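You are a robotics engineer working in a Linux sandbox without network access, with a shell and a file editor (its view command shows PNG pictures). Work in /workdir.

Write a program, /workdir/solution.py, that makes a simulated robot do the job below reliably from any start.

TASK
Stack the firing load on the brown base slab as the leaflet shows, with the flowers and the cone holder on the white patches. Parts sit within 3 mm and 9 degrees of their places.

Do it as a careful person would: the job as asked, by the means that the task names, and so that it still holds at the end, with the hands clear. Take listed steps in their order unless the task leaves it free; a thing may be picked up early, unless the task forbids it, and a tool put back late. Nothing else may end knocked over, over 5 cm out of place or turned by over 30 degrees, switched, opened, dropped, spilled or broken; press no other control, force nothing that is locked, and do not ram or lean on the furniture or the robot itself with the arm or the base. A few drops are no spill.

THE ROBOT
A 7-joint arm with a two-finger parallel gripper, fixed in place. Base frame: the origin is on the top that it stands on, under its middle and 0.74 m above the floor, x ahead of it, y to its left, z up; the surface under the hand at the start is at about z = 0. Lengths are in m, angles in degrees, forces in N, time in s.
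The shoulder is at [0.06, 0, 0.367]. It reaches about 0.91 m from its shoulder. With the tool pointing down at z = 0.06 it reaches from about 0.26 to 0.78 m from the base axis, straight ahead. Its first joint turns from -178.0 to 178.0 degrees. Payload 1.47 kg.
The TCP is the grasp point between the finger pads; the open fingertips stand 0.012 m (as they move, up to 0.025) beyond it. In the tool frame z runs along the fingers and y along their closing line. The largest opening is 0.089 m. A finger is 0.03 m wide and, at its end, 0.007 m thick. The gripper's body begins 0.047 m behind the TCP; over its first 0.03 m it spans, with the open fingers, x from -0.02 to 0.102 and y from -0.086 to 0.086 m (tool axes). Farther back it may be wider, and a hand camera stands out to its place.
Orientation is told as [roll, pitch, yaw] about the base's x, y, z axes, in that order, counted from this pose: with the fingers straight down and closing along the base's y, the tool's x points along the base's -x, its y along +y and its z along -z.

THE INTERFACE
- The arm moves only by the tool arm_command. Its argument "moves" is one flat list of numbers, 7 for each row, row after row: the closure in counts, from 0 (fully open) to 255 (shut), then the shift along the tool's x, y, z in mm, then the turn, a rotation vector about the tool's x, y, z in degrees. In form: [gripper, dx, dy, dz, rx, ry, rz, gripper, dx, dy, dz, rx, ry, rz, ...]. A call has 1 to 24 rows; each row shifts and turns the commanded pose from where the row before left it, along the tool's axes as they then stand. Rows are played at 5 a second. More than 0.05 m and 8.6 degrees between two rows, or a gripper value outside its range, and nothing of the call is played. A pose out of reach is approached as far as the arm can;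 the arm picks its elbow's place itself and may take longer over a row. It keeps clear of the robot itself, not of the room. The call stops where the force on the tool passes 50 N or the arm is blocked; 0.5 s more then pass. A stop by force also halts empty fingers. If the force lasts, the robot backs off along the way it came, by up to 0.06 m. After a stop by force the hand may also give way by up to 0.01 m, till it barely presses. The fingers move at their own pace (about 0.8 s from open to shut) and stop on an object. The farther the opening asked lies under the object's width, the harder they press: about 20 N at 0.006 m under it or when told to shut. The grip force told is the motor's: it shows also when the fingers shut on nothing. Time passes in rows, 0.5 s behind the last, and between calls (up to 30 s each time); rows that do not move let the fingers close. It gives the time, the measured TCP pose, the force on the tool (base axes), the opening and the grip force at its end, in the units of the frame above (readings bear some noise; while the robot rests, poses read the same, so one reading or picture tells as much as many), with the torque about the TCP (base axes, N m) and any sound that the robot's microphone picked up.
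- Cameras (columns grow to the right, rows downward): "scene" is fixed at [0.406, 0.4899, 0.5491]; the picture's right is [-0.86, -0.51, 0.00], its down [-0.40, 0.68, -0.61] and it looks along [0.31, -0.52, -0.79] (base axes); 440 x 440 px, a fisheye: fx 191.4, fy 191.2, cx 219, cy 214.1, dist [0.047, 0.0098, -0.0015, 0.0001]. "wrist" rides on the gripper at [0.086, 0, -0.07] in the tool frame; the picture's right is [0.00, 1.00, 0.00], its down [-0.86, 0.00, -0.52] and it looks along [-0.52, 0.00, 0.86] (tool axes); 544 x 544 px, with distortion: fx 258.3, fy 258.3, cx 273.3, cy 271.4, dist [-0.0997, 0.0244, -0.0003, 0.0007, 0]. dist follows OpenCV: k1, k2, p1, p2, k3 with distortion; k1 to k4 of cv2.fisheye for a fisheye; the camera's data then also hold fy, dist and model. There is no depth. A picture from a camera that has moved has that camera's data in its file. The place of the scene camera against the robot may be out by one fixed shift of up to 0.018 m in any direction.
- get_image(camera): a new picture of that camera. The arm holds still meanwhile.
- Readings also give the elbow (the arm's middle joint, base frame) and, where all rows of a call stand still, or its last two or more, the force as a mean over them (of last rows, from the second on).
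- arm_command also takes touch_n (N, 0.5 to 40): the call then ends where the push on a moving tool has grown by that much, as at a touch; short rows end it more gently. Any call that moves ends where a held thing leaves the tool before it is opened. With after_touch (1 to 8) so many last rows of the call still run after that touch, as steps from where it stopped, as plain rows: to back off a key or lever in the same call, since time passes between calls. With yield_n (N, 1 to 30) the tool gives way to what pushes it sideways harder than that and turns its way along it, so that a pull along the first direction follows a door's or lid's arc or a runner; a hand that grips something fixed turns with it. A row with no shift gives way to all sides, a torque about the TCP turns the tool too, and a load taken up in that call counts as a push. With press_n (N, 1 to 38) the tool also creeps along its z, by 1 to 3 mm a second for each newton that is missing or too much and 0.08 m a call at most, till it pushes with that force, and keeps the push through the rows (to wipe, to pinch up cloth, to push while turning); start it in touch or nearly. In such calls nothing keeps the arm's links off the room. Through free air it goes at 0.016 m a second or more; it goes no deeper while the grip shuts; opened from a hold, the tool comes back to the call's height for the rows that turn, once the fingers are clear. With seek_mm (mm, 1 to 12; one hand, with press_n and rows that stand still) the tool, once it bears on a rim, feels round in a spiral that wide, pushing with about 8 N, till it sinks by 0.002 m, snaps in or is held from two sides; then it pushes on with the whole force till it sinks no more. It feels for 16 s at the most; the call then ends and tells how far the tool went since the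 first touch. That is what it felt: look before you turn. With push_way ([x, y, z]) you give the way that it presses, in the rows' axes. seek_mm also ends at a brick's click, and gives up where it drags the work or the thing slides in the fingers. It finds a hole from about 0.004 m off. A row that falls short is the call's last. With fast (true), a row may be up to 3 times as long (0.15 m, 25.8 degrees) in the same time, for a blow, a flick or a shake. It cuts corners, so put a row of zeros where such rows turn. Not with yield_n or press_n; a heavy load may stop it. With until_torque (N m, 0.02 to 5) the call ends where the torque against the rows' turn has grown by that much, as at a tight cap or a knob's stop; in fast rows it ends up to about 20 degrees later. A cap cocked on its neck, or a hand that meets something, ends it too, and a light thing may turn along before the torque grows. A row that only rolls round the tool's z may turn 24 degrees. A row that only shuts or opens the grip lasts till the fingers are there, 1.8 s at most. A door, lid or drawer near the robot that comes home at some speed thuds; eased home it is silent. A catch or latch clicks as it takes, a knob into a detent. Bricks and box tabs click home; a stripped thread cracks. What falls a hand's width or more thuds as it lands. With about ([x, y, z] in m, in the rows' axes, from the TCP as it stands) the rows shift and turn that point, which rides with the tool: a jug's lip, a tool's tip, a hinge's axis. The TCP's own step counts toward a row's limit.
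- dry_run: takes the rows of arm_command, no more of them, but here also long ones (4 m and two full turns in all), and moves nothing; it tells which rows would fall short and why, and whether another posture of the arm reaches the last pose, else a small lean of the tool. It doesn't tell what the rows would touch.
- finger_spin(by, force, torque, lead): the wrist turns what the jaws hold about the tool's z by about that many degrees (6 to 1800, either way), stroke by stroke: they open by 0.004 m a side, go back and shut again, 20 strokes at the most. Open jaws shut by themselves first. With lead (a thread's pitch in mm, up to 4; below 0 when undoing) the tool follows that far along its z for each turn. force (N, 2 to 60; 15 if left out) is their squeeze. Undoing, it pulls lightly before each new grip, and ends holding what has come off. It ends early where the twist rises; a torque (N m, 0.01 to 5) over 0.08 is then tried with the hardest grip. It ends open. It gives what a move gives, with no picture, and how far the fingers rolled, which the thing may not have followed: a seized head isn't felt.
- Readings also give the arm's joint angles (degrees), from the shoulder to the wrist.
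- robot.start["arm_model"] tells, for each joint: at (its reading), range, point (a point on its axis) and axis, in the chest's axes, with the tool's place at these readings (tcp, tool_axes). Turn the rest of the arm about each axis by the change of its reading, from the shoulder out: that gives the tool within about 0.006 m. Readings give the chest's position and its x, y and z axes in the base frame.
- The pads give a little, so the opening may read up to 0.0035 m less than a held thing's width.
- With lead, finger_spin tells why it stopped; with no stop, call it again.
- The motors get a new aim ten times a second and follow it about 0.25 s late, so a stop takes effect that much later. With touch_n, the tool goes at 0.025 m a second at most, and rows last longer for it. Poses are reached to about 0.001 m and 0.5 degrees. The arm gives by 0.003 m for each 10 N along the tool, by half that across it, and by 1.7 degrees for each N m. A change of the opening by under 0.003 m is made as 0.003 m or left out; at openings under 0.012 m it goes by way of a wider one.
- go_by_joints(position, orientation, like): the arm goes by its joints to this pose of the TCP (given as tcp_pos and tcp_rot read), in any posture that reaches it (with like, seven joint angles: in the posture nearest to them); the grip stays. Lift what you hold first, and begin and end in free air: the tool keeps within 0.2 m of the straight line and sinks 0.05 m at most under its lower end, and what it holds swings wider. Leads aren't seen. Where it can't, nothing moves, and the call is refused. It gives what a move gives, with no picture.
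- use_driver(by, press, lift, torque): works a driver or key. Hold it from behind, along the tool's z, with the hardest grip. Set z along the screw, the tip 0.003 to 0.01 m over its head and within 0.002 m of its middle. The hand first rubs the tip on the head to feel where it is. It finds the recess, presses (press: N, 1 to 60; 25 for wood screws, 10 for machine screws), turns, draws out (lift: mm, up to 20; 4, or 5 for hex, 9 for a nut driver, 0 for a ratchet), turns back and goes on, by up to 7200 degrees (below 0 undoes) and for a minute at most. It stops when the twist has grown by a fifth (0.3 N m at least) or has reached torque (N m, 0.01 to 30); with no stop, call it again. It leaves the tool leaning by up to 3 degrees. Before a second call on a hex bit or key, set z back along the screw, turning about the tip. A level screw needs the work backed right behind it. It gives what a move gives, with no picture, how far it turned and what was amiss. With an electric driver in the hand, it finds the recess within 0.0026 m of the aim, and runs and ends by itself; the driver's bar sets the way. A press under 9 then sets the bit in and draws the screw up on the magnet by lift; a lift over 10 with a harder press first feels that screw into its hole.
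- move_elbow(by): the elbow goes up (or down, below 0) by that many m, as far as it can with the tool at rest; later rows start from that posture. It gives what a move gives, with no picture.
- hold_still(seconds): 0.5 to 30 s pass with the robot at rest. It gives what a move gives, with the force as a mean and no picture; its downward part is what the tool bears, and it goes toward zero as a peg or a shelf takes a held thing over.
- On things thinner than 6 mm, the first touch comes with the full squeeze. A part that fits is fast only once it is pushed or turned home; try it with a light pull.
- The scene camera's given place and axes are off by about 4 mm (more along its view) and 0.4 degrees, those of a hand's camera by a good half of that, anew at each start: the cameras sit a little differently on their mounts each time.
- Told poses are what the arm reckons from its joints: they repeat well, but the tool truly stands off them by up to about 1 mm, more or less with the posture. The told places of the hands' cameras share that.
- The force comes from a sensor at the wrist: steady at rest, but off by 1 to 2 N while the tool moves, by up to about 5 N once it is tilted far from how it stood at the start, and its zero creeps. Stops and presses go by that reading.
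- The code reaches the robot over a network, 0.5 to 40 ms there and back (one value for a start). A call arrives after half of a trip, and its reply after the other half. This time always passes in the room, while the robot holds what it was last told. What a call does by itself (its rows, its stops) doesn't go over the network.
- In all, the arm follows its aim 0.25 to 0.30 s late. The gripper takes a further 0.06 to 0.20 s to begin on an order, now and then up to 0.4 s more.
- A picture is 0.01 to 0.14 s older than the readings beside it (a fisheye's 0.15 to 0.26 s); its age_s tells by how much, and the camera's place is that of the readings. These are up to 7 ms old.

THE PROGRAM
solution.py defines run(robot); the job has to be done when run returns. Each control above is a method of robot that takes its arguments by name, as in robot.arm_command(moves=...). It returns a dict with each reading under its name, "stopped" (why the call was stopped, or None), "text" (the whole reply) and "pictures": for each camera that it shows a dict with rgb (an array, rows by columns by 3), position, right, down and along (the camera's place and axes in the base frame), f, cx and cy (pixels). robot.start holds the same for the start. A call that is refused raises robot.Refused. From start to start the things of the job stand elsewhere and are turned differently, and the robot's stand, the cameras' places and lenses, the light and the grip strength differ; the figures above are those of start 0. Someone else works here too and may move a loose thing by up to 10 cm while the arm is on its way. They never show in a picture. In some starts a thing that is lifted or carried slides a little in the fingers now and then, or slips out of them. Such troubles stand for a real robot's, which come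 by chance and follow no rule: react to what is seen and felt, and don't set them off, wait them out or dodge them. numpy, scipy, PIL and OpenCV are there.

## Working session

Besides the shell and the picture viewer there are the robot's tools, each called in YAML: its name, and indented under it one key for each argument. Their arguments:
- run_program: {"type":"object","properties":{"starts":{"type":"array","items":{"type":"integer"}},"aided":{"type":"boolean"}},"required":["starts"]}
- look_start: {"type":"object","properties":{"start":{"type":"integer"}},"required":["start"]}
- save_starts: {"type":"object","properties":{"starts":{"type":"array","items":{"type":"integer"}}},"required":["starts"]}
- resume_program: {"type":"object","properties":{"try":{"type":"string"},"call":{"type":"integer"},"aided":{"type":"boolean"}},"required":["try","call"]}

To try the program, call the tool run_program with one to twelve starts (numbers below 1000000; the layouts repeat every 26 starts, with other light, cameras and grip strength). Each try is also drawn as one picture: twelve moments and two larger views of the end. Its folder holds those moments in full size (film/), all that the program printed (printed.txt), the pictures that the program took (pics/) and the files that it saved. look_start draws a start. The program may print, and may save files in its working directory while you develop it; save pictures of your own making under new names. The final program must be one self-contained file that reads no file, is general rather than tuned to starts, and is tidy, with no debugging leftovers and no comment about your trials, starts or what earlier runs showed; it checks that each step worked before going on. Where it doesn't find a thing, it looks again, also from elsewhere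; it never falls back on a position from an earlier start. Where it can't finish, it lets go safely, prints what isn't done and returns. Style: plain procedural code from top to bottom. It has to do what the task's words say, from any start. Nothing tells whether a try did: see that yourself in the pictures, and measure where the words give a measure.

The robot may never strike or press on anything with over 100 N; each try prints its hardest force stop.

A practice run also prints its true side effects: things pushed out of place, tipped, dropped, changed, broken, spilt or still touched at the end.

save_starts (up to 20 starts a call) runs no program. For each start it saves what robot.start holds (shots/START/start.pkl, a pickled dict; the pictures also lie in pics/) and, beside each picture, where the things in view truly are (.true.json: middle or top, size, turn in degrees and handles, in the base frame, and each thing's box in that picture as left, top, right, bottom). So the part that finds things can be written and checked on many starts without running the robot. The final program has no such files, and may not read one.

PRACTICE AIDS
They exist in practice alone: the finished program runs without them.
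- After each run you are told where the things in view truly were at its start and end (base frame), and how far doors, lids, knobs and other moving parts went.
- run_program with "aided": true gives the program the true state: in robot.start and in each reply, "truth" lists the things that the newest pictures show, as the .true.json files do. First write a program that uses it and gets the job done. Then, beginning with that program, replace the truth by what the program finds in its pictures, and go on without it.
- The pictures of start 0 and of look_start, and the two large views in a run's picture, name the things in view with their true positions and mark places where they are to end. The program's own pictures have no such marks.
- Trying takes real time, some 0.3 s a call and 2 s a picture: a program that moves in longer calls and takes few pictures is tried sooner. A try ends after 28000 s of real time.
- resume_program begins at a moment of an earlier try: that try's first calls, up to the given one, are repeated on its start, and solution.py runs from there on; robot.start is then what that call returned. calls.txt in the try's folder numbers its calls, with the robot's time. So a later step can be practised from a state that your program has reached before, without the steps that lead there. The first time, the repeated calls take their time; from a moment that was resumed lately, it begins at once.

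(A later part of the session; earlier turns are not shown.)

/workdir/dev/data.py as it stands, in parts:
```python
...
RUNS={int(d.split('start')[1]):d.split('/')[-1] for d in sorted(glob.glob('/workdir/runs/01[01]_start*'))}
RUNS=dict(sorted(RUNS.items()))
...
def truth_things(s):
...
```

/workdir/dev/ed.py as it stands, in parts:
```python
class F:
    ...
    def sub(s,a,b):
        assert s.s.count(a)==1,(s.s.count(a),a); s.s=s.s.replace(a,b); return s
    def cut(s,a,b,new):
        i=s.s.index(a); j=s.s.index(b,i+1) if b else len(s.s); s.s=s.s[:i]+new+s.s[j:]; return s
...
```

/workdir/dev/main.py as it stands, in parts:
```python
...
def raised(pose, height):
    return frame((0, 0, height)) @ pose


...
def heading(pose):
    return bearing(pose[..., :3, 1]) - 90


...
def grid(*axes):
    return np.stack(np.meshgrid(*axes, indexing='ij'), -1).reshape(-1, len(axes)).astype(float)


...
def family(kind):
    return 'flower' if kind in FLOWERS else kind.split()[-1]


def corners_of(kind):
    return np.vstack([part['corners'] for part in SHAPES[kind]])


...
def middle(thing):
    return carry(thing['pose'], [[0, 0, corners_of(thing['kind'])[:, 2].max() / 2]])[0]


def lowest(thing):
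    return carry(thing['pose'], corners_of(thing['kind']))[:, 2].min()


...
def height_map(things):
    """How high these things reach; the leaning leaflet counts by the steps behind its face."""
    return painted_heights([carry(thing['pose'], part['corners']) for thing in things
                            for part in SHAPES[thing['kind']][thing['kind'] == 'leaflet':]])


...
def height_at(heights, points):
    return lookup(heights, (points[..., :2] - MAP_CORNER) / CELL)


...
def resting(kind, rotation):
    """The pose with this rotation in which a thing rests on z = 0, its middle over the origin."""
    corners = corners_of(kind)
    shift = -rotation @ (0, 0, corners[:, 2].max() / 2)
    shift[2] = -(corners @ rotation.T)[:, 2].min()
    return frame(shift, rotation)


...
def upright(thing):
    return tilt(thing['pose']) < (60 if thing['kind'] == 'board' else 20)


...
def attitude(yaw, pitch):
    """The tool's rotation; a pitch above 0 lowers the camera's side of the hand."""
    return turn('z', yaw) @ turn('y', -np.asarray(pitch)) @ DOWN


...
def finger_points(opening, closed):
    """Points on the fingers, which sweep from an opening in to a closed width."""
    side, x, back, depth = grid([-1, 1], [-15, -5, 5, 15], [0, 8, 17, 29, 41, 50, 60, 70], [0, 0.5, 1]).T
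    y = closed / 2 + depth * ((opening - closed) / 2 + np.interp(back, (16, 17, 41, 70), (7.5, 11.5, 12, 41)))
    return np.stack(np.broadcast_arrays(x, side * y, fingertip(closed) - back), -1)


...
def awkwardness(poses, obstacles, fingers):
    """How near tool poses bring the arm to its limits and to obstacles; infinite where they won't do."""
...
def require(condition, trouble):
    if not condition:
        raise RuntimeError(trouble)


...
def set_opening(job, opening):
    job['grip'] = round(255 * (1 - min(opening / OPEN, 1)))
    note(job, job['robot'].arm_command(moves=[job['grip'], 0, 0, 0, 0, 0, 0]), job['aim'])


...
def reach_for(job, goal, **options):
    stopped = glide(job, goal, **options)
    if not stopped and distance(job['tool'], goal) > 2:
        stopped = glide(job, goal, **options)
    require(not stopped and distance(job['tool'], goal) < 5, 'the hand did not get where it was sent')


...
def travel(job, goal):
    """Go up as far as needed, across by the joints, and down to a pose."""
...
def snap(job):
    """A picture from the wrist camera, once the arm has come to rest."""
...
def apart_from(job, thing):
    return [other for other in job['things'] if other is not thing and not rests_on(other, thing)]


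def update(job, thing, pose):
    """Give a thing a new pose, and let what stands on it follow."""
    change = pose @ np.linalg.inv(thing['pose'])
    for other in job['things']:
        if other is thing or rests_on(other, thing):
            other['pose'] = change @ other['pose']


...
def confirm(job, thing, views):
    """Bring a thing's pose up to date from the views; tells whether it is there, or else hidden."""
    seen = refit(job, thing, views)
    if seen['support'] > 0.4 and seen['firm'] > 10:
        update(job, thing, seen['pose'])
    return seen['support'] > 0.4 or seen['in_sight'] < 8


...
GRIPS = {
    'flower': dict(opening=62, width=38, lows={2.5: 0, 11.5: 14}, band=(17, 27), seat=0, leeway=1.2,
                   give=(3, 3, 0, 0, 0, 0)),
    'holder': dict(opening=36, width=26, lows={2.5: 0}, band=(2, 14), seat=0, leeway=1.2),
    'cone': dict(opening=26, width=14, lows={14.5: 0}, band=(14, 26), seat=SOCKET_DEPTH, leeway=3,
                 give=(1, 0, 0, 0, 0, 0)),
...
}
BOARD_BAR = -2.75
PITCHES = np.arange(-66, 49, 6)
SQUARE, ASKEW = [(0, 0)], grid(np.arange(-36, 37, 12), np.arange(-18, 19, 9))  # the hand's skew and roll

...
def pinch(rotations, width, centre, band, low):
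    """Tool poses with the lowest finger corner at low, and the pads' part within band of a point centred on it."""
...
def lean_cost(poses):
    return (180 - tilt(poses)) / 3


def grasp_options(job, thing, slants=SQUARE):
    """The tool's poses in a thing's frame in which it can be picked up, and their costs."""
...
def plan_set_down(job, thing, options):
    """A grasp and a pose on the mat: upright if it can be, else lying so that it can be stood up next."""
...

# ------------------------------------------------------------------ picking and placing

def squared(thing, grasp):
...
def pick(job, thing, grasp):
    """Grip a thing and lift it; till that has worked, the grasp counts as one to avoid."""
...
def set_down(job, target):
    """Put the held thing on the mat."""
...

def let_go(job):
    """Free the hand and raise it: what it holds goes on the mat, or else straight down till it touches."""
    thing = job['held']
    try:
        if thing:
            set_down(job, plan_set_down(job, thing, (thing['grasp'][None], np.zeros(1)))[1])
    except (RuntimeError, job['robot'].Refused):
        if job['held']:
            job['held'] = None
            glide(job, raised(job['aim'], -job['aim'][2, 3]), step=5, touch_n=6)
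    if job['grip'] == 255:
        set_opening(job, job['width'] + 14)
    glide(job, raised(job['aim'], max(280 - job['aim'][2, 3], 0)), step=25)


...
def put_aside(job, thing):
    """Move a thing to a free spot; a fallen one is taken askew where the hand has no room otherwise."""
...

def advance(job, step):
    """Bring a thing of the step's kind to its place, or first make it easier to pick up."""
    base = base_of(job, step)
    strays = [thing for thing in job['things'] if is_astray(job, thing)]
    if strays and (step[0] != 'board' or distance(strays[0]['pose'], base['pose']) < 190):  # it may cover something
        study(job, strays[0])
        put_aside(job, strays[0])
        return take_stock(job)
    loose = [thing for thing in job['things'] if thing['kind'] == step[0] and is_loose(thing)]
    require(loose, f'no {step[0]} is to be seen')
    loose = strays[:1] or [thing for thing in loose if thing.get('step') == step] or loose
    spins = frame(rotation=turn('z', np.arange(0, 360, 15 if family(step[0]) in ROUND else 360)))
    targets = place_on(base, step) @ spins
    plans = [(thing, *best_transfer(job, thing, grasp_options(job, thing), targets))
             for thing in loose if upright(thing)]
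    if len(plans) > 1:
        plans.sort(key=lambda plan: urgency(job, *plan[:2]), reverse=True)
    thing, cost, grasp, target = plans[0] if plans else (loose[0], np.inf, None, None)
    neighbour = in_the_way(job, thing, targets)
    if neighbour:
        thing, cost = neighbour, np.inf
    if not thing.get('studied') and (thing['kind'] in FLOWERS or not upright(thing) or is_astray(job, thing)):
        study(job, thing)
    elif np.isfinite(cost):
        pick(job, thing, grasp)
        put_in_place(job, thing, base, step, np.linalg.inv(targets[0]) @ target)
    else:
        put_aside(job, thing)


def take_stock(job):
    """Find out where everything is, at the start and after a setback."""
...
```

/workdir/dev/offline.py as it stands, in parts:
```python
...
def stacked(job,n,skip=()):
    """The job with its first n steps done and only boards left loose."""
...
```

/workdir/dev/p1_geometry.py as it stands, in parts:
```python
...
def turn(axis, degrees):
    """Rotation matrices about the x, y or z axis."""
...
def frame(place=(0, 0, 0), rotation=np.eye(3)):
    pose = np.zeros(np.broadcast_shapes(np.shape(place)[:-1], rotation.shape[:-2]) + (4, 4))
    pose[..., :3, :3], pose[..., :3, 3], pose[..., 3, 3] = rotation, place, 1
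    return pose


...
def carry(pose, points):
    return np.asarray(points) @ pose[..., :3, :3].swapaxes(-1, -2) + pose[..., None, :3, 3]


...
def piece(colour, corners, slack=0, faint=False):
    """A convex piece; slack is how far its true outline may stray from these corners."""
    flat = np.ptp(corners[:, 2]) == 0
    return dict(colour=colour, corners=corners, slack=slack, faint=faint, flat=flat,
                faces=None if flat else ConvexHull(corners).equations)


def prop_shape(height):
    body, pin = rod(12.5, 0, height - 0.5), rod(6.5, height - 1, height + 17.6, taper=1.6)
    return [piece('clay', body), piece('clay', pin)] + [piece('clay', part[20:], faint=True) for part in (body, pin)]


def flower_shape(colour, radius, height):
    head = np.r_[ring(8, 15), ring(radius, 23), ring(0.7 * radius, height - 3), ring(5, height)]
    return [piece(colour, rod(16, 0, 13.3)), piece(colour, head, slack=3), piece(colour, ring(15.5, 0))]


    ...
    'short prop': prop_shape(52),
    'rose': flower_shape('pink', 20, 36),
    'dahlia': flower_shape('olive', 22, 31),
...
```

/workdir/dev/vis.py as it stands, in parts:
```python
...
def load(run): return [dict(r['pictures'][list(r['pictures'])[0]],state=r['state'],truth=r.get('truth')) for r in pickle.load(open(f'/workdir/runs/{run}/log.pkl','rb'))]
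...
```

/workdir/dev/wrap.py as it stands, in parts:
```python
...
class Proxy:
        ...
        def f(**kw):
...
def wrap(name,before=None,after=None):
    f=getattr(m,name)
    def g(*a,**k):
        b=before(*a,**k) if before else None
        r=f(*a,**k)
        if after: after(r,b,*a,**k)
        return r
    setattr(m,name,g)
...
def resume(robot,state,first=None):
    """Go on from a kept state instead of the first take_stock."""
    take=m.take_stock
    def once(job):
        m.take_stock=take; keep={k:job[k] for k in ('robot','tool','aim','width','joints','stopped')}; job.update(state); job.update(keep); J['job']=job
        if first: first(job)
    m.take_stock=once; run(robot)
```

```bash
cd /workdir/dev; cat data.py | head -40; ls /workdir/shots | wc -l; ls /workdir/shots | head -80 | tr '\n' ' '; ls /tmp/job_*.pkl; cat /workdir/shots/$(ls /workdir/shots | head -1)/pics/*scene*.true.json 2>/dev/null | head -c 1200
```

```text
import sys,glob;sys.path.insert(0,'/workdir/dev')
from vis import *
RUNS={int(d.split('start')[1]):d.split('/')[-1] for d in sorted(glob.glob('/workdir/runs/01[01]_start*'))}
RUNS=dict(sorted(RUNS.items()))
def get(s):
    P=load(RUNS[s]); T={}
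    for p in P:
        for t in p['truth']:
            k=t['name']
            if not any(np.linalg.norm(np.array(o['centre'])-t['centre'])<0.005 for o in T.get(k,[])): T.setdefault(k,[]).append(t)
    return P,T
def matframe(T):
    if 'kiln ware board' in T: M=T['kiln ware board'][0]; return np.array(M['centre'])*[1,1,0],M['yaw']
    b=T['kiln shelf board']; return (np.array(b[0]['centre'])+b[1]['centre'])/2*[1,1,0]+0.25*ax(b[0]['yaw'])[0],b[0]['yaw']
def truepose(t):
    import main as m
    c=np.array(t['centre'])*1000; return m.frame((c[0],c[1],t.get('foot_top_z',[0.012])[0]*1000),m.turn('z',t['yaw']))
def overlay(view,things,col=(0,255,0)):
    import main as m
    im=np.ascontiguousarray(view['rgb'].astype(np.uint8)[...,::-1])
    for k,T in things:
        for x,y in m.project(view,m.carry(T,m.outline(m.showing(k if isinstance(k,dict) else dict(kind=k)),T,view)[:,:3])):
            if 0<=x<543 and 0<=y<543: im[int(y+.5),int(x+.5)]=col
    return im
LC=np.array([(0,0,0),(110,110,110),(255,255,255),(0,255,255),(200,150,100),(60,90,120),(0,120,255),(0,0,255),(200,130,255),(0,140,140),(200,0,140),(0,220,0),(255,60,0)],np.uint8)
def views(s):
    import main as m
    P,T=get(s); mo,my=matframe(T); mat=m.frame(mo*1000,m.turn('z',my)); C=pickle.load(open('/workdir/dev/cal.pkl','rb'))[s]
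    V=[m.develop(m.make_view(p,C['mount']),mat,C['grey']) for p in P]
    return P,T,mat,V
np.set_printoptions(precision=2,suppress=True,linewidth=200)
def kindof(n):
    for k in ('slab','holder','rose','dahlia','peony','leaflet'):
        if k in n: return k
    if 'shelf' in n: return 'board'
    if 'ware' in n: return 'mat'
    return n.split()[0]+' '+n.split()[-1]
def zoom(view,things,at,r=70,s=3,labels=False):
    import main as m
    c=m.project(view,np.array(at,float)); M=np.array([[s,0,s*(r-c[0])],[0,s,s*(r-c[1])]])
85
0 1 10 11 12 14 15 16 17 18 19 2 20 21 22 23 24 25 3 4 5 5200 5202 5203 5204 5205 5206 5207 5208 5209 5210 5211 5212 5214 5216 5217 5219 5220 5221 5222 5223 5226 5228 5229 5230 5231 5232 5233 5234 5235 5236 5237 5238 5240 5242 5243 5245 5246 5247 5248 5249 5252 5254 5255 5256 5257 5258 5259 5260 5261 5262 5263 5264 5266 5268 5269 5271 5272 5273 5274 /tmp/job_044_start2004.pkl
/tmp/job_044_start2007.pkl
/tmp/job_051_start4025.pkl
{"time_s": 0.0, "things": [{"name": "kiln base slab", "centre": [0.562, -0.016, 0.026], "size": [0.19, 0.14, 0.027], "yaw": -43.0, "tilt": 0, "foot_top_z": [0.012, 0.039], "box": [226, 172, 278, 215]}, {"name": "tall kiln prop", "centre": [0.482, -0.117, 0.056], "size": [0.025, 0.025, 0.088], "yaw": -102.0, "tilt": 0, "foot_top_z": [0.012, 0.1], "box": [274, 168, 285, 188]}, {"name": "tall kiln prop", "centre": [0.348, 0.187, 0.056], "size": [0.025, 0.025, 0.088], "yaw": 81.0, "tilt": 0, "foot_top_z": [0.012, 0.1], "box": [281, 245, 296, 263]}, {"name": "tall kiln prop", "centre": [0.295, 0.234, 0.056], "size": [0.025, 0.025, 0.088], "yaw": -99.0, "tilt": 0, "foot_top_z": [0.012, 0.1], "box": [291, 267, 308, 284]}, {"name": "kiln shelf board", "centre": [0.791, -0.1, 0.029], "size": [0.18, 0.134, 0.009], "yaw": 135.0, "tilt":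 0, "foot_top_z": [0.024, 0.033], "box": [194, 148, 232, 177]}, {"name": "short kiln prop", "centre": [0.282, 0.081, 0.047], "size": [0.025, 0.025, 0.07], "yaw": -109.0, "tilt": 0, "foot_top_z": [0.012, 0.082], "box": [309, 231, 321, 246]}, {"name": "short kiln prop", "centre": [0.387, 0.404, 0.047], "size": [0.025, 0.025, 0.07], "yaw": -93.0, "tilt": 0, "foot_
```

```bash
cd /workdir/dev; cat t_plan.py | head -50; cat stress.py; cat mkresume.sh; cat ed.py; cat build.sh
```

```text
import os,sys,time;sys.path.insert(0,'/workdir/dev')
from data import *
import main as m
def desc(T):
    q,ok=m.postures(T[None]); p=np.degrees(np.arcsin(T[2,0])); return f"p{p:.0f} q4 {q[0,3]:.0f}"
for s in map(int,sys.argv[1:]):
    F,mat=truth_things(s); known=[]
    job=dict(things=known+F,mat=mat,failed=[],held=None); out=[]; t0=time.time()
    m.check_level=lambda job:None
    def pick(job,thing,grasp):
        c=m.awkwardness((thing['pose']@grasp)[None],m.apart_from(job,thing),m.fingers_for(thing))[0]
        thing['grasp']=grasp; thing.pop('sunk',0); job['held']=thing; job['d']=(c,desc(thing['pose']@grasp))
    def rep(job,T,tag):
        thing=job['held']; c=m.awkwardness((T@thing['grasp'])[None],m.apart_from(job,thing),m.fingers_for(thing))[0]
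        if tag or max(c,job['d'][0])>29 or abs(int(job['d'][1].split()[0][1:]))>30: out.append(f"{thing['kind']}{tag}: {job['d'][0]:.0f} {job['d'][1]} > {c:.0f} {desc(T@thing['grasp'])}")
        thing['pose']=T
    def put(job,thing,base,step,spin): rep(job,base['pose']@m.frame(step[2])@spin,' SPIN' if 'cone' in step[0] and spin[0,0]<0.9 else ''); thing.update(base=base,step=step,tries=1)
    m.pick=pick; m.put_in_place=put; m.set_down=lambda job,T: rep(job,T,' ASIDE'); m.study=lambda job,t:t.update(studied=True)
    try:
        for i in range(int(os.environ.get('N',30))):
            if not m.steps_left(job): break
            m.advance(job,m.steps_left(job)[0])
    except RuntimeError as e: out.append(f'FAIL {e}')
    print(s,len(F),f'{time.time()-t0:.0f}s',' | '.join(out))
# practice only: lets go of things in mid-travel, to exercise the recovery
import wrap, numpy as np
m=wrap.m; S=dict(rng=None,left=3,arm=False)
pick0,swing0=m.pick,m.swing
def pick(job,t,g):
    pick0(job,t,g); S['arm']=S['left']>0 and S['rng'].random()<(0.12 if t['kind']=='board' else 0.22)
def swing(job,goal,joints,halvings=2):
    if not (S['arm'] and job['held']): return swing0(job,goal,joints,halvings)
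    S['arm']=False; S['left']-=1; f=S['rng'].uniform(0.2,1); q=job['joints']+f*(joints-job['joints'])
    swing0(job,m.chain(q[None])[0][0],q)
    wrap.say('## DROP',job['held']['kind'],job['tool'][:3,3].round(),f'f{f:.2f}')
    r=job['robot']; r.arm_command(moves=[round(255*(1-min((job['width']+8)/89,1))),0,0,0,0,0,0]); r.hold_still(seconds=0.5)
    m.note(job,r.arm_command(moves=[255,0,0,0,0,0,0]),job['aim'])
m.pick,m.swing=pick,swing
def run(robot):
    S['rng']=np.random.default_rng(int(np.asarray(robot.start['pictures']['wrist']['rgb']).sum())); wrap.LIMIT[0]=1100; wrap.run(robot)
# sh mkresume.sh RUN CALL : solution.py that goes on after a setback at that call
cat > /workdir/solution.py <<END
import sys,pickle; sys.path.insert(0,'/workdir/dev'); import wrap
def run(robot):
    S=pickle.load(open('/workdir/runs/$1/log.pkl','rb'))['states']; state=S[max(c for c in S if c<=$2)]
    def first(job):
        job.update(grip=255,held=None); wrap.m.let_go(job); wrap.m.take_stock(job)
    wrap.resume(robot,state,first)
END
class F:
    def __init__(s,n): s.n='/workdir/dev/'+n; s.s=open(s.n).read()
    def sub(s,a,b):
        assert s.s.count(a)==1,(s.s.count(a),a); s.s=s.s.replace(a,b); return s
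    def cut(s,a,b,new):
        i=s.s.index(a); j=s.s.index(b,i+1) if b else len(s.s); s.s=s.s[:i]+new+s.s[j:]; return s
    def __enter__(s): return s
    def __exit__(s,t,*a):
        if t is None:
            open(s.n,'w').write(s.s); import os; os.system('sh /workdir/dev/build.sh')
cd /workdir/dev; cat p[0-9]_*.py > main.py
```

```bash
cd /workdir/dev; sed -n 40,80p data.py; cat > t_gut.py <<'E'
import os,sys,time;sys.path.insert(0,'/workdir/dev')
from data import *
import main as m
for s in RUNS:
    F,mat=truth_things(s); inv=np.linalg.inv(mat)
    print(s,'mat',mat[:2,3].round(),round(float(m.heading(mat))),end=' ')
    for t in F:
        if t['kind'] in('leaflet','slab'): l=inv@t['pose']; print(t['kind'],l[:2,3].round(),round(float(m.heading(l))),end=' ')
    print([(t['kind'][:2],*(inv@t['pose'])[:2,3].round().astype(int).tolist()) for t in F if m.family(t['kind']) in('prop','flower') and (inv@t['pose'])[1,3]>95 and abs((inv@t['pose'])[0,3])<230])
E
python t_gut.py
```

```text
    c=m.project(view,np.array(at,float)); M=np.array([[s,0,s*(r-c[0])],[0,s,s*(r-c[1])]])
    src=LC[view['labels']] if labels else (255*(np.clip(view['rgb'],0,255)/255)**0.7).astype(np.uint8)[...,::-1]
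    im=cv2.warpAffine(src,M,(2*r*s,2*r*s),flags=cv2.INTER_NEAREST if labels else cv2.INTER_CUBIC)
    for k,T in things:
        for p in m.project(view,m.carry(T,m.outline(m.showing(k if isinstance(k,dict) else dict(kind=k)),T,view)[:,:3])): cv2.circle(im,tuple(int(round(x)) for x in M@[*p,1]),1,(0,255,0),-1)
        a=m.match_outline(m.showing(k if isinstance(k,dict) else dict(kind=k)),T,view,1.5)
        if a:
            for p in a['edges']: cv2.circle(im,tuple(int(round(x)) for x in M@[*p,1]),1,(0,0,255),-1)
    return im

def truth_things(s):
    import main as m,json
    L=[]
    if s in RUNS: L=[t for v in get(s)[1].values() for t in v]
    else:
        for c in ('scene','wrist'):
            for t in json.load(open(f'/workdir/shots/{s}/pics/000_{c}.true.json'))['things']:
                if not any(o['name']==t['name'] and o['centre']==t['centre'] for o in L): L.append(t)
    T={}
    for t in L: T.setdefault(t['name'],[]).append(t)
    mo,my=matframe(T); mat=m.frame(mo*1000,m.turn('z',my)); out=[dict(kind='robot',pose=np.eye(4)),dict(kind='mat',pose=mat)]; leaf=mat@m.frame((0,190,0))
    for t in L:
        k=kindof(t['name']); c=np.array(t['centre'])*1000
        if k=='leaflet': leaf=m.frame(c*(1,1,0),m.turn('z',t['yaw']))@m.frame((0,-96,0))
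        elif k=='mat' or k not in m.SHAPES: pass
        elif 'yaw' not in t: print('odd',t)
        elif t.get('tilt',0)>30:
            l=m.carry(np.linalg.inv(mat),[c])[0]; a=my+(0 if abs(l[0])>415 else 90*np.sign(l[1]))
            out.append(dict(kind=k,pose=m.frame((c[0],c[1],12*(c[2]>20)))@m.resting(k,m.turn('z',a+90)@m.turn('x',t['tilt']))))
        else: out.append(dict(kind=k,pose=truepose(t)))
    return out+[dict(kind='leaflet',pose=leaf)],mat
0 mat [555.  18.] -225 slab [-29.  19.] -178 leaflet [-30. 191.] 0 [('ta', -44, 147)]
1 mat [ 513. -202.] 45 slab [22. 23.] 20 leaflet [ -0. 190.] 0 []
2 mat [621. -52.] -225 slab [-22.  12.] 7 leaflet [  1. 193.] 2 [('ta', 25, 133)]
3 mat [626. -53.] -225 slab [ 0. 20.] 0 leaflet [ -6. 191.] -2 [('ta', -127, 102), ('sh', -66, 154)]
4 mat [ 468. -340.] -269 slab [-1. 20.] 0 leaflet [  0. 193.] 0 [('pe', -57, 147)]
5 mat [554.  22.] -226 slab [-0. 20.] 0 leaflet [-26. 196.] 0 [('pe', 44, 132)]
6 mat [626. -53.] -225 slab [31. 16.] -193 leaflet [-85. 195.] -3 [('ta', 117, 148)]
8 mat [480. 405.] -180 slab [ 0. 20.] 0 leaflet [-38. 196.] -1 []
9 mat [ 450. -421.] 90 slab [ 0. 20.] 0 leaflet [  0. 190.] 0 [('sh', 104, 152)]
11 mat [430. 455.] -180 slab [-28.   5.] 4 leaflet [-101.  196.] -3 [('ta', 153, 111)]
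14 mat [ 456. -439.] 89 slab [ 1. 20.] 0 leaflet [ 59. 189.] 1 [('ta', 205, 156), ('pe', 81, 134)]
17 mat [626. -53.] -225 slab [ 0. 20.] 0 leaflet [-21. 194.] 1 [('pe', 139, 123)]
20 mat [626. -53.] -225 slab [ 0. 20.] 0 leaflet [ 21. 196.] 1 [('sh', 103, 153)]
22 mat [555.  18.] -225 slab [ 0. 20.] 0 leaflet [-25. 194.] -2 [('ta', 221, 115)]
25 mat [ 518. -213.] 46 slab [ 0. 20.] 0 leaflet [-16. 201.] -1 []
```

```bash
cd /workdir/dev; cat > e1.py <<'E'
from ed import F
with F('p1_geometry.py') as f:
    f.sub('''def flower_shape(colour, radius, height):''','''def log_shape(height):
    """A fallen prop, as a thing that is taken by its foot and its shoulder; its pin points along -y."""
    lying = frame((0, height / 2, 12.5), turn('x', 90))
    return [piece('clay', carry(lying, part['corners'])) for part in prop_shape(height)[:2]]


def flower_shape(colour, radius, height):''')
    f.sub('''    'rose': flower_shape''','''    'tall log': log_shape(70),
    'short log': log_shape(52),
    'rose': flower_shape''')
E
PYTHONPATH=. python e1.py; grep -n "GRIPS = \|def grasp_poses\|def is_loose\|def put_aside" p*.py
```

```text
p4_look.py:110:def is_loose(thing):
p5_job.py:11:GRIPS = {
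p5_job.py:65:def grasp_poses(thing):
p5_job.py:380:def put_aside(job, thing):
```

```bash
cd /workdir/dev; cat > t_gut2.py <<'E'
import os,sys,time;sys.path.insert(0,'/workdir/dev')
from offline import *
m.GRIPS['tall log']=dict(opening=84,width=70,lows={20:0},band=(20,25),seat=0)
m.GRIPS['short log']=dict(opening=66,width=52,lows={20:0},band=(20,25),seat=0)
res=[]
for s in RUNS:
    F,mat=truth_things(s); leaf=F[-1]; job0=dict(things=F,mat=mat,failed=[],held=None)
    if not any(t['kind']=='slab' for t in F): continue
    row=[]
    for kind,n,h in (('tall',7,70),('short',13,52)):
        job=stacked(job0,n)
        for x in (-170,-100,-30,40,110,170):
            lx=(np.linalg.inv(mat)@leaf['pose']@m.frame((x,0,0)))[:2,3]; y=max(min(177.5,lx[1]-7.7),170)
            t=dict(kind=kind+' log',pose=mat@m.frame((lx[0],y,0),m.turn('z',90)))
            J=dict(job,things=job['things']+[t]); g,c=m.grasp_options(J,t); res.append(c.min(initial=np.inf))
            if len(c): T=t['pose']@g[c.argmin()]; cam=(np.linalg.inv(mat)@T)[1,0]>0; row.append(f"{c.min():3.0f}{'L' if cam else 'm'}{np.degrees(np.arcsin(-T[2,0])):+03.0f}")
            else: row.append('  ---  ')
        row.append('|')
    print(f'{s:2d}',*row,flush=True)
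print(np.isfinite(res).mean())
E
time python t_gut2.py
```

```text
 0  46L-48  50L-48   ---     ---     ---    71m+36 |  46L-48   ---     ---     ---     ---   131m+36 |
 1   ---     ---     ---     ---    87L-48  35L-60 |   ---     ---     ---     ---     ---    99L-48 |
 2   ---    77L-48   ---    78L-36  26m+36  18m+12 |   ---     ---     ---     ---    61m+06  31m+06 |
 3  26L-36  28L-42   ---     ---     ---    63L-60 |  26L-36   ---     ---     ---     ---    78L-60 |
 4  32L-48  48L-42   ---   121m+06  57L-42 123m+12 |  32L-48   ---     ---     ---     ---   123m+12 |
 5  27L-36  30L-36  61m+06   ---    39L-36  41m+36 |  27L-36  61m+06   ---     ---     ---    41m+36 |
 6  36m-00  31m+06  28L-42  77L-42   ---     ---   |  35m-00  18m+12  28L-42   ---     ---     ---   |
 8  18m+12  26L-36  29L-36   ---    50L-36  45L-54 |  18m+12  31m+06   ---     ---     ---   123m+12 |
 9  88L-42  75L-42   ---     ---    84L-42  86L-42 |  90L-42   ---     ---     ---     ---    61L-54 |
11  14m-00  18m+12  28L-36   ---     ---     ---   |  14m-00  16m+06   ---     ---     ---     ---   |
14   ---     ---     ---   143L-42  40L-60 131m+36 |   ---     ---     ---     ---    40L-60 131m+36 |
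17 155L-36  45L-48 121m+06   ---    35L-36  35L-60 | 157L-36   ---     ---     ---     ---    31m+06 |
20  38L-48  32L-48   ---    61m+06  26m+36  18m+12 |  43L-42   ---     ---     ---    31m+06  16m+06 |
22  21L-42  30L-36  63m+12   ---   147L-42   ---   |  16m+06  33m+12   ---     ---     ---     ---   |
25  10m+12  10m+12  16m+06   ---    18m+12  32L-60 |   8m+06  63m+12   ---     ---     ---    32L-48 |
0.5222222222222223
real	0m11.749s
user	0m11.443s
sys	0m0.504s
```

```bash
cd /workdir/dev; cat > e2.py <<'E'
from ed import F
with F('p1_geometry.py') as f:
    f.cut('def log_shape(height):','def flower_shape','')
    f.sub('''    'tall log': log_shape(70),
    'short log': log_shape(52),
''','')
with F('p5_job.py') as f:
    f.sub('''# ------------------------------------------------------------------ picking and placing
''','''def plan_push(job, thing):
    """The shortest push along the leaflet that frees a fallen thing: the tool's first pose, the way and the length."""
    others, centre = apart_from(job, thing), middle(thing)
    corners, heights = carry(thing['pose'], corners_of(thing['kind'])), height_map(others)
    yaws = heading(next(other['pose'] for other in others if other['kind'] == 'leaflet')) + np.array([0, 180])
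    for length, side in grid(np.arange(60, 481, 60), [0, 1]):
        way, across, _ = turn('z', yaws[int(side)]).T
        behind = centre + way * (((corners - centre) @ way).min() - 15 - RUN_UP)
        starts = np.array([pinch(attitude(yaws[:, None], np.arange(-12, 13, 6)), 0, behind + shift * across, 20,
                                 max(lowest(thing), 12) + 3.5) for shift in (0, -4, 4)]).reshape(-1, 4, 4)
        strokes = frame(np.outer(np.arange(0, length + RUN_UP + 1, 15), way))
        cost = awkwardness(strokes[:, None] @ starts, others, finger_points(0, 0)).max(0) + 6 * lean_cost(starts)
        moved = dict(thing, pose=frame(length * way) @ thing['pose'])
        if (np.isfinite(cost.min()) and height_at(heights, carry(strokes, [centre])).max() < lowest(thing) + 4
                and (grasp_options(dict(job, things=others), moved, ASKEW)[1] < 200).any()):
            return starts[cost.argmin()], way, length
    raise RuntimeError(f"the {thing['kind']} cannot be picked up")


# ------------------------------------------------------------------ picking and placing
''')
    f.sub('''BOARD_BAR = -2.75
''','''BOARD_BAR = -2.75
RUN_UP = 15  # how far behind a thing the fingers come down to push it
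''')
E
PYTHONPATH=. python e2.py; diff main.py main_v051.py | head -5
cat > t_gut3.py <<'E'
import os,sys,time;sys.path.insert(0,'/workdir/dev')
from offline import *
res=[]
for s in list(RUNS)[int(sys.argv[1])::2]:
    F,mat=truth_things(s); leaf=F[-1]; job0=dict(things=F,mat=mat,failed=[],held=None)
    row=[]; t0=time.time()
    for kind,n,xs in (('tall',7,(-130,10,130)),('short',13,(-70,70,160))):
        job=stacked(job0,n)
        for i,x in enumerate(xs):
            lx=(np.linalg.inv(mat)@leaf['pose']@m.frame((x,0,0)))[:2,3]; y=max(min(177.5,lx[1]-7.7),170)
            t=dict(kind=kind+' prop',pose=mat@m.frame((lx[0],y,0))@m.resting(kind+' prop',m.turn('z',90+180*i)@m.turn('x',90)))
            J=dict(job,things=job['things']+[t]); c=m.grasp_options(J,t,m.ASKEW)[1]
            if len(c): row.append(f'G{c.min():.0f}'); res.append(1); continue
            try:
                T,way,length=m.plan_push(J,t); moved=dict(t,pose=m.frame(length*way)@t['pose'])
                row.append(f"{length*np.sign(way@mat[:3,0]):+.0f}/p{np.degrees(np.arcsin(-T[2,0])):+.0f}/c{m.grasp_options(job,moved,m.ASKEW)[1].min():.0f}"); res.append(1)
            except RuntimeError: row.append('---'); res.append(0)
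        row.append('|')
    print(f'{s:2d}',*row,f'{time.time()-t0:.0f}s',flush=True)
print(np.mean(res))
E
(OMP_NUM_THREADS=1 timeout 500 python t_gut3.py 0 > /tmp/g0.txt 2>&1 &  OMP_NUM_THREADS=1 timeout 500 python t_gut3.py 1 > /tmp/g1.txt 2>&1; wait); cat /tmp/g0.txt /tmp/g1.txt
```

```text
1054d1053
< RUN_UP = 15  # how far behind a thing the fingers come down to push it
1191,1209d1189
< 
< 
 0 -240/p-0/c90 +240/p-0/c126 +120/p-0/c127 | -300/p-0/c138 +180/p-0/c102 +120/p-0/c114 | 41s
 2 +360/p-0/c96 +240/p-0/c91 +120/p-0/c92 | +300/p-0/c118 +180/p-0/c91 +120/p-0/c65 | 43s
 4 -300/p-12/c133 +240/p-0/c83 +120/p-0/c59 | +300/p-0/c112 +180/p+6/c65 +120/p+6/c58 | 42s
 6 --- --- +120/p-0/c81 | --- +180/p-0/c79 +120/p-0/c68 | 39s
 9 +360/p-0/c66 +240/p-0/c89 +120/p-0/c65 | +300/p-0/c111 +180/p-0/c66 +120/p-0/c64 | 43s
14 +360/p-0/c64 +240/p-0/c85 +120/p-0/c61 | +300/p-0/c112 +180/p-0/c60 +120/p-0/c59 | 44s
20 +360/p-0/c94 +240/p-0/c93 +120/p-0/c95 | +300/p-0/c102 +180/p-0/c89 +120/p-0/c67 | 45s
25 -120/p-6/c102 +240/p+6/c73 +120/p-0/c46 | -180/p-6/c72 +180/p-0/c62 +120/p-0/c48 | 35s
0.9375
 1 -120/p+12/c188 +240/p+6/c71 +120/p+6/c48 | -180/p+12/c165 +180/p+6/c71 +120/p-0/c46 | 34s
 3 --- +240/p-0/c99 +120/p-0/c87 | +300/p-0/c99 +180/p-0/c75 +120/p-0/c92 | 42s
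 5 -120/p-0/c171 +240/p-0/c109 +120/p-0/c119 | -180/p-0/c147 +180/p-0/c100 +120/p-0/c105 | 32s
 8 +360/p-0/c95 +240/p-0/c119 +120/p-0/c99 | +360/p-0/c96 +180/p-0/c126 +120/p-0/c99 | 41s
11 --- --- +120/p-0/c60 | --- +180/p-0/c67 +120/p-0/c62 | 40s
17 +360/p-0/c94 +240/p-0/c85 +120/p-0/c86 | +300/p-0/c116 +180/p-0/c89 +120/p-0/c74 | 42s
22 -120/p-0/c141 +240/p-0/c122 +120/p-0/c152 | -180/p-0/c102 +180/p-0/c100 +120/p+6/c131 | 35s
0.9047619047619048
```

```bash
cd /workdir/dev; cat > e3.py <<'E'
from ed import F
with F('p5_job.py') as f:
    f.sub('''    """The shortest push along the leaflet that frees a fallen thing: the tool's first pose, the way and the length."""''',
          '''    """The shortest push along the leaflet that frees a fallen thing, as (first tool pose, way, length); or None."""''')
    f.sub('''[1] < 200).any()):
            return starts[cost.argmin()], way, length
    raise RuntimeError(f"the {thing['kind']} cannot be picked up")
''','''[1] < 200).any()):
            return starts[cost.argmin()], way, length
    return None
''')
    f.sub('''def let_go(job):''','''def push_along(job, thing, start, way, length):
    """Push a fallen thing along with the shut fingers."""
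    set_opening(job, 0)
    travel(job, raised(start, 65))
    require(confirm(job, thing, [snap(job)]), f"the {thing['kind']} is not where it was seen")
    reach_for(job, start, step=6, touch_n=5)
    reach_for(job, frame((RUN_UP + length) * way) @ start, step=15, touch_n=8)
    reach_for(job, frame(-5 * way) @ job['aim'])
    reach_for(job, raised(job['aim'], 60))
    thing.update(pose=frame(length * way) @ thing['pose'], studied=False)


def let_go(job):''')
    f.cut('def put_aside(job, thing):','def advance(job, step):','''def put_aside(job, thing):
    """Move a thing to a free spot; where the hand has no room, a fallen one is taken askew or first pushed free."""
    grasps, cost = grasp_options(job, thing)
    if upright(thing) or (cost < 100).any():
        grasp, target = plan_set_down(job, thing, (grasps, cost))
        pick(job, thing, grasp)
        return set_down(job, target)
    grasps, cost = grasp_options(job, thing, ASKEW)
    push = None if (cost < 200).any() else plan_push(job, thing)
    if push:
        return push_along(job, thing, *push)
    require(len(cost), f"the {thing['kind']} cannot be picked up")
    pick(job, thing, grasps[cost.argmin()])
    let_go(job)


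''')
E
PYTHONPATH=. python e3.py; awk 'length > 120' main.py; cat /workdir/runs/048*/solution.py; echo ------; cat wrap.py; grep -n "" /workdir/runs/051_start4025/calls.txt | sed -n '452,460p'
```

```text
import sys,pickle; sys.path.insert(0,'/workdir/dev'); import wrap
def run(robot):
    state=pickle.load(open('/tmp/state2007.pkl','rb')); state.pop('robot')
    def first(job):
        job.update(grip=146,held=None); wrap.m.let_go(job); wrap.m.take_stock(job)
    wrap.resume(robot,state,first)
------
import sys,time,pickle,traceback,os,importlib.util
import numpy as np
spec=importlib.util.spec_from_file_location('main',os.environ.get('MAIN','/workdir/dev/main.py')); m=importlib.util.module_from_spec(spec); spec.loader.exec_module(m)
np.set_printoptions(precision=1,suppress=True,linewidth=200)
LOG=dict(fits=[],n=0,calls=0,truth={},time={},err=[]); J={}; STOP=[None]; LIMIT=[1300]
class Done(BaseException): pass
class Proxy:
    def __init__(s,r): s.r=r; s.start=r.start; s.Refused=r.Refused
    def __getattr__(s,k):
        def f(**kw):
            LOG['calls']+=1; t=time.time()
            if LOG['calls']>LIMIT[0] or os.path.exists('/workdir/dev/HALT'): raise Done
            try: out=getattr(s.r,k)(**kw)
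            except s.r.Refused as e: say('REFUSED',k,e,np.array(kw.get('like',0))); raise
            LOG['time'][k]=LOG['time'].get(k,0)+time.time()-t
            if k=='get_image': LOG['n']+=1; LOG['truth'][LOG['n']]=out.get('truth')
            else:
                J['clock']=out['clock']; J['last']=(k,(out['stopped'] or '')[:60],out['tcp_pos'],out['ft_force'],out['width']); J['force']=out['ft_force']
                if out['stopped'] and 'as much as was asked' not in out['stopped']: say('STOP',k,out['stopped'][:200])
                elif 'out of reach' in out['text']: say('OUT OF REACH',out['text'][-160:])
                if 'thud' in out['text'] or 'sound' in out['text'].lower(): say('SOUND',[l for l in out['text'].split('\n') if 'thud' in l or 'sound' in l.lower()][0][-150:])
            return out
        return f
def say(*a):
    s=' '.join(str(x) for x in a); open('trace.txt','a').write(f"[{LOG['calls']} p{LOG['n']} {J.get('clock',0):.0f}s] {s}\n")
def wrap(name,before=None,after=None):
    f=getattr(m,name)
    def g(*a,**k):
        b=before(*a,**k) if before else None
        r=f(*a,**k)
        if after: after(r,b,*a,**k)
        return r
    setattr(m,name,g)
def short(t): return t['kind'].replace(' cone','').replace(' prop','')
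def snapped(v,b,job): v['n']=LOG['n']; J['job']=job; LOG.setdefault('width',{})[LOG['n']]=job['width']; LOG.update(mount=job['mount'],grey=job['grey'],mat=job.get('mat'))
wrap('snap',after=snapped)
def keep(tag,t,views): LOG['fits'].append((tag,{k:t[k] for k in ('kind','pose','sunk','support') if k in t},[v['n'] for v in views]))
def refitted(r,b,job,thing,views,*a,**k):
    if len(views)>3: return
    keep('refit',r,views); say(' ',short(thing),f"s{r['support']:.2f}"+(f"/{r['in_sight']:.0f}" if r['in_sight']<40 else ''),(m.middle(r)-m.middle(thing))[:2])
wrap('refit',after=refitted)
def measured(r,g,job,view):
    t=job['held']; a=job['tool']@np.linalg.inv(g); b=job['tool']@np.linalg.inv(t['grasp']); R=m.turn('z',m.heading(job['tool']))
    f=m.fit(dict(t,pose=b),[m.expectant(view,[])],np.full(6,1e-3),reaches=(1,)); keep('hand',f,[view])
    ry=(m.Rotation.from_matrix(b[:3,:3]@a[:3,:3].T).as_rotvec(degrees=True)@R)[1]
    say(' hand',f"s{f['support']:.2f}",(b[:3,3]-a[:3,3])@R,f'ry{ry:.1f}' if abs(ry)>.05 else '')
wrap('measure_grasp',before=lambda job,view:job['held']['grasp'],after=measured)
wrap('lower',after=lambda r,b,job,goal,force:say(f' gap {r:.1f}',(job['tool']-goal)[:2,3],'' if job['stopped'] else 'NO TOUCH'))
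wrap('note',after=lambda r,b,job,reading,goal:LOG['err'].append((LOG['calls'],bool(job['stopped']),(job['tool']-goal)[:3,3],job['tool'][:3,3])))
def picking(job,t,g):
    T=t['pose']@g; say('PICK',short(t),m.middle(t).round().astype(int),f"y{m.heading(T):.0f} p{-np.degrees(np.arcsin(T[2,0])):.0f}",'' if m.upright(t) else 'lying')
wrap('pick',before=picking,after=lambda r,b,job,t,g:say(f" w{job['width']:.1f}"))
def placed(r,b,job,t,base,step,spin):
    if 'base' not in t: say(' AGAIN')
    else: say(' off',(np.linalg.inv(m.ideal_pose(t))@t['pose'])[:2,3])
    if STOP[0] and STOP[0](job): raise Done
wrap('put_in_place',after=placed)
wrap('require',before=lambda c,t:None if c else say('  REQ',J.get('last')))
wrap('check_level',before=lambda job,*a:say('CHECK'))
wrap('set_down',before=lambda job,T:say(' SET DOWN',T[:3,3],f'tilt {m.tilt(T):.0f}'))
wrap('survey',after=lambda r,b,job:say('survey',', '.join(f"{t['kind']}{'' if m.upright(t) else ' L'} {t['support']:.2f}" for t in job['things'] if m.is_loose(t) and (t.get('support',1)<0.6 or not m.upright(t))),len(job['things'])))
wrap('study',after=lambda r,b,job,t:say('study',t['kind'],f"s{t['support']:.2f} tilt {m.tilt(t['pose']):.0f}"))
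wrap('measure_mount',after=lambda r,b,job,*a:say('mount',np.round(job['mount'],2).tolist()))
SAID=[]
def told(*a):
    say('##',*a); print(*a); SAID.append((str(a),len(m.steps_left(J['job'])) if 'job' in J else 0))
    if len(SAID)>2 and len(set(SAID[-3:]))==1 and a[0]=='Setback:': raise Done
m.print=told
def run(robot):
    t0=time.time()
    try: m.run(Proxy(robot))
    except Done: pass
    except Exception: say(traceback.format_exc()); print(traceback.format_exc()[-600:])
    job=J['job']; LOG['things']=[{k:t[k] for k in ('kind','pose','step') if k in t} for t in job['things']]
    pickle.dump(LOG,open('log.pkl','wb')); print('calls',LOG['calls'],'pics',LOG['n'],f'{time.time()-t0:.0f}s',{k:round(v) for k,v in LOG['time'].items()})
def peeked(r,b,prop,views,length=32):
    if length==32:
        P=m.carry(prop['pose'],m.grid([0],[0],m.corners_of(prop['kind'])[:,2].max()-np.arange(6,32,4))); lab=np.array([m.lookup(v['labels'],m.project(v,P)) for v in views])
        if not r or not (lab==m.LABEL['clay']).any(): say(' THERE?',r,lab.tolist())
wrap('could_be_there',after=peeked)
wrap('check_props',before=lambda job,base:say(' peek'))
import copy
def keep_state(job,step): LOG.setdefault('states',{})[LOG['calls']]=copy.deepcopy({k:v for k,v in job.items() if k!='robot'})
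wrap('advance',before=keep_state)
def resume(robot,state,first=None):
    """Go on from a kept state instead of the first take_stock."""
    take=m.take_stock
    def once(job):
        m.take_stock=take; keep={k:job[k] for k in ('robot','tool','aim','width','joints','stopped')}; job.update(state); job.update(keep); J['job']=job
        if first: first(job)
    m.take_stock=once; run(robot)
452:452 697.9 s go_by_joints
453:453 698.6 s arm_command
454:454 699.6 s hold_still
455:455 699.6 s get_image
456:456 705.8 s arm_command
457:457 708.5 s go_by_joints
458:458 709.5 s hold_still
459:459 709.5 s get_image
460:460 711.8 s go_by_joints
```

```bash
cd /workdir; cat > solution.py <<'E'
import sys,pickle; sys.path.insert(0,'/workdir/dev'); import wrap
wrap.wrap('push_along',before=lambda job,t,start,way,length:wrap.say('PUSH',start[:3,3],way,length))
def run(robot):
    state=pickle.load(open('/tmp/state4025.pkl','rb')); state.pop('robot')
    def first(job):
        job.update(grip=215,held=None); wrap.m.let_go(job); wrap.m.take_stock(job)
    wrap.resume(robot,state,first)
E
```

```text
(no output)
```

resume_program:
  try: "051_start4025"
  call: 455
  aided: false

```text
start 4025: the program ran to its end; ended at 1061 s after 218 calls; force stops 0; side effects: none; picture: runs/052_start4025/film.png
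truly, at the start (base frame, m): kiln base slab middle [0.605, -0.061, 0.026], turned 136.0 degrees; tall kiln prop middle [0.404, 0.027, 0.056], turned -63.0 degrees; tall kiln prop middle [0.344, 0.131, 0.056], turned 169.0 degrees; tall kiln prop middle [0.295, 0.081, 0.056], turned -124.0 degrees; kiln shelf board middle [0.856, -0.161, 0.029], turned 136.0 degrees; short kiln prop middle [0.456, -0.085, 0.047], turned 155.0 degrees; short kiln prop middle [0.521, 0.252, 0.047], turned -52.0 degrees; short kiln prop middle [0.326, 0.2, 0.047], turned 8.0 degrees; kiln shelf board middle [0.741, -0.28, 0.029], turned 136.0 degrees; unfired rose middle [0.45, 0.16, 0.03], turned 136.0 degrees; unfired dahlia middle [0.401, 0.237, 0.028], turned 31.0 degrees; unfired peony middle [0.55, 0.106, 0.03], turned -32.0 degrees; cone holder middle [0.756, -0.025, 0.02], turned -150.0 degrees; green firing cone middle [0.468, 0.257, 0.041], turned 136.0 degrees; white firing cone middle [0.569, 0.16, 0.041], turned 136.0 degrees; blue firing cone middle [0.518, 0.208, 0.041], turned 136.0 degrees
truly, at the end (base frame, m): kiln base slab middle [0.605, -0.061, 0.026], turned 136.0 degrees; tall kiln prop middle [0.57, -0.097, 0.074], turned -66.0 degrees; tall kiln prop middle [0.689, -0.078, 0.074], turned 166.0 degrees; tall kiln prop middle [0.587, 0.023, 0.074], turned -30.0 degrees; kiln shelf board middle [0.606, -0.061, 0.105], turned 136.0 degrees; short kiln prop middle [0.31, 0.007, 0.012], turned 46.0 degrees; short kiln prop middle [0.57, -0.097, 0.144], turned -64.0 degrees; short kiln prop middle [0.689, -0.078, 0.144], turned 50.0 degrees; kiln shelf board middle [0.741, -0.28, 0.029], turned 136.0 degrees; unfired rose middle [0.546, -0.042, 0.048],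 turned 151.0 degrees; unfired dahlia middle [0.633, -0.112, 0.125], turned 11.0 degrees; unfired peony middle [0.554, -0.037, 0.127], turned -35.0 degrees; cone holder middle [0.635, -0.031, 0.038], turned 135.0 degrees; green firing cone middle [0.655, -0.052, 0.063], turned 135.0 degrees; firing load leaflet middle [0.44, -0.244, 0.133], turned 134.0 degrees; kiln ware board middle [0.619, -0.047, 0.012], turned 136.0 degrees
Setback: the hand did not get where it was sent
Setback: there is no clear way for the arm
Setback: the fingers did not get round the short prop
Setback: the fingers did not get round the short prop
Setback: the hand did not get where it was sent
Setback: there is no clear way for the arm
Setback: there is no clear way for the arm
Setback: there is no clear way for the arm
calls 218 pics 50 441s {'arm_command': 97, 'go_by_joints': 157, 'hold_still': 43, 'get_image': 31}
```

```bash
cd /workdir; cat runs/052_start4025/trace.txt | cut -c1-260 | grep -v "^\[[0-9]* p[0-9]* [0-9]*s\]   [a-z]* s[01]" | head -90
```

```text
[19 p6 720s] survey short prop L 0.83 19
[19 p6 720s] CHECK
[39 p11 761s] study short prop s0.81 tilt 91
[39 p11 761s] PUSH [ 444.5 -119.6   39.8] [-0.7  0.7  0. ] 120.0
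[64 p15 798s] study short prop s0.70 tilt 91
[64 p15 798s] PICK short [309   7  13] y-224 p-40 lying
[68 p15 812s] OUT OF REACH  allow a turn about the tool's z of: [50.0, -300.0]
chest position: [-0.0, 0.0001, 0.367]
chest axes: [[1.0, 0.0001, 0.0], [-0.0001, 1.0, 0.0], [0.0, 0.0, 1.0]]
[70 p15 814s] OUT OF REACH ints allow a turn about the tool's z of: [50.0, -300.0]
chest position: [-0.0001, 0.0001, 0.367]
chest axes: [[1.0, 0.0, 0.0], [0.0, 1.0, 0.0], [0.0, 0.0, 1.0]]
[71 p15 816s]   REQ ('hold_still', '', [0.2978, 0.0099, 0.3026], [0.3, -0.7, 1.4], 0.0381)
[71 p15 816s] ## Setback: the hand did not get where it was sent
[72 p15 816s] ## Setback: there is no clear way for the arm
[93 p21 840s] survey short prop L 0.84 19
[93 p21 840s] CHECK
[113 p26 882s] study short prop s0.73 tilt 92
[113 p26 882s] PICK short [309   7  13] y-32 p6 lying
[121 p27 899s] STOP arm_command stopped in row 4: the arm was blocked; the commanded pose is now the measured one
[122 p27 899s]   REQ ('arm_command', '', [0.3025, 0.0061, 0.0854], [0.4, 0.1, -0.2], 0.0381)
[122 p27 899s] ## Setback: the fingers did not get round the short prop
[141 p33 922s] survey short prop L 0.89 19
[141 p33 922s] CHECK
[161 p38 964s] study short prop s0.73 tilt 91
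[161 p38 964s] PICK short [310   7  13] y-212 p-6 lying
[169 p39 980s] STOP arm_command stopped in row 4: the arm was blocked (forearm on something outside); the commanded pose is now the measured one
[170 p39 980s]   REQ ('arm_command', '', [0.3044, 0.0051, 0.0969], [-0.1, -0.1, -0.3], 0.0381)
[170 p39 980s] ## Setback: the fingers did not get round the short prop
[191 p45 1005s] survey short prop L 0.87 19
[191 p45 1005s] CHECK
[211 p50 1045s] study short prop s0.71 tilt 91
[211 p50 1045s] PICK short [309   7  13] y-224 p-50 lying
[215 p50 1058s] STOP arm_command stopped in row 3: the arm was blocked (forearm on something outside); the commanded pose is now the measured one
[215 p50 1058s]   REQ ('arm_command', 'stopped in row 3: the arm was blocked (forearm on something ', [0.3156, -0.0067, 0.3339], [0.6, -0.9, 0.8], 0.0381)
[215 p50 1058s] ## Setback: the hand did not get where it was sent
[216 p50 1059s] ## Setback: there is no clear way for the arm
[217 p50 1060s] ## Setback: there is no clear way for the arm
[218 p50 1061s] ## Setback: there is no clear way for the arm
```

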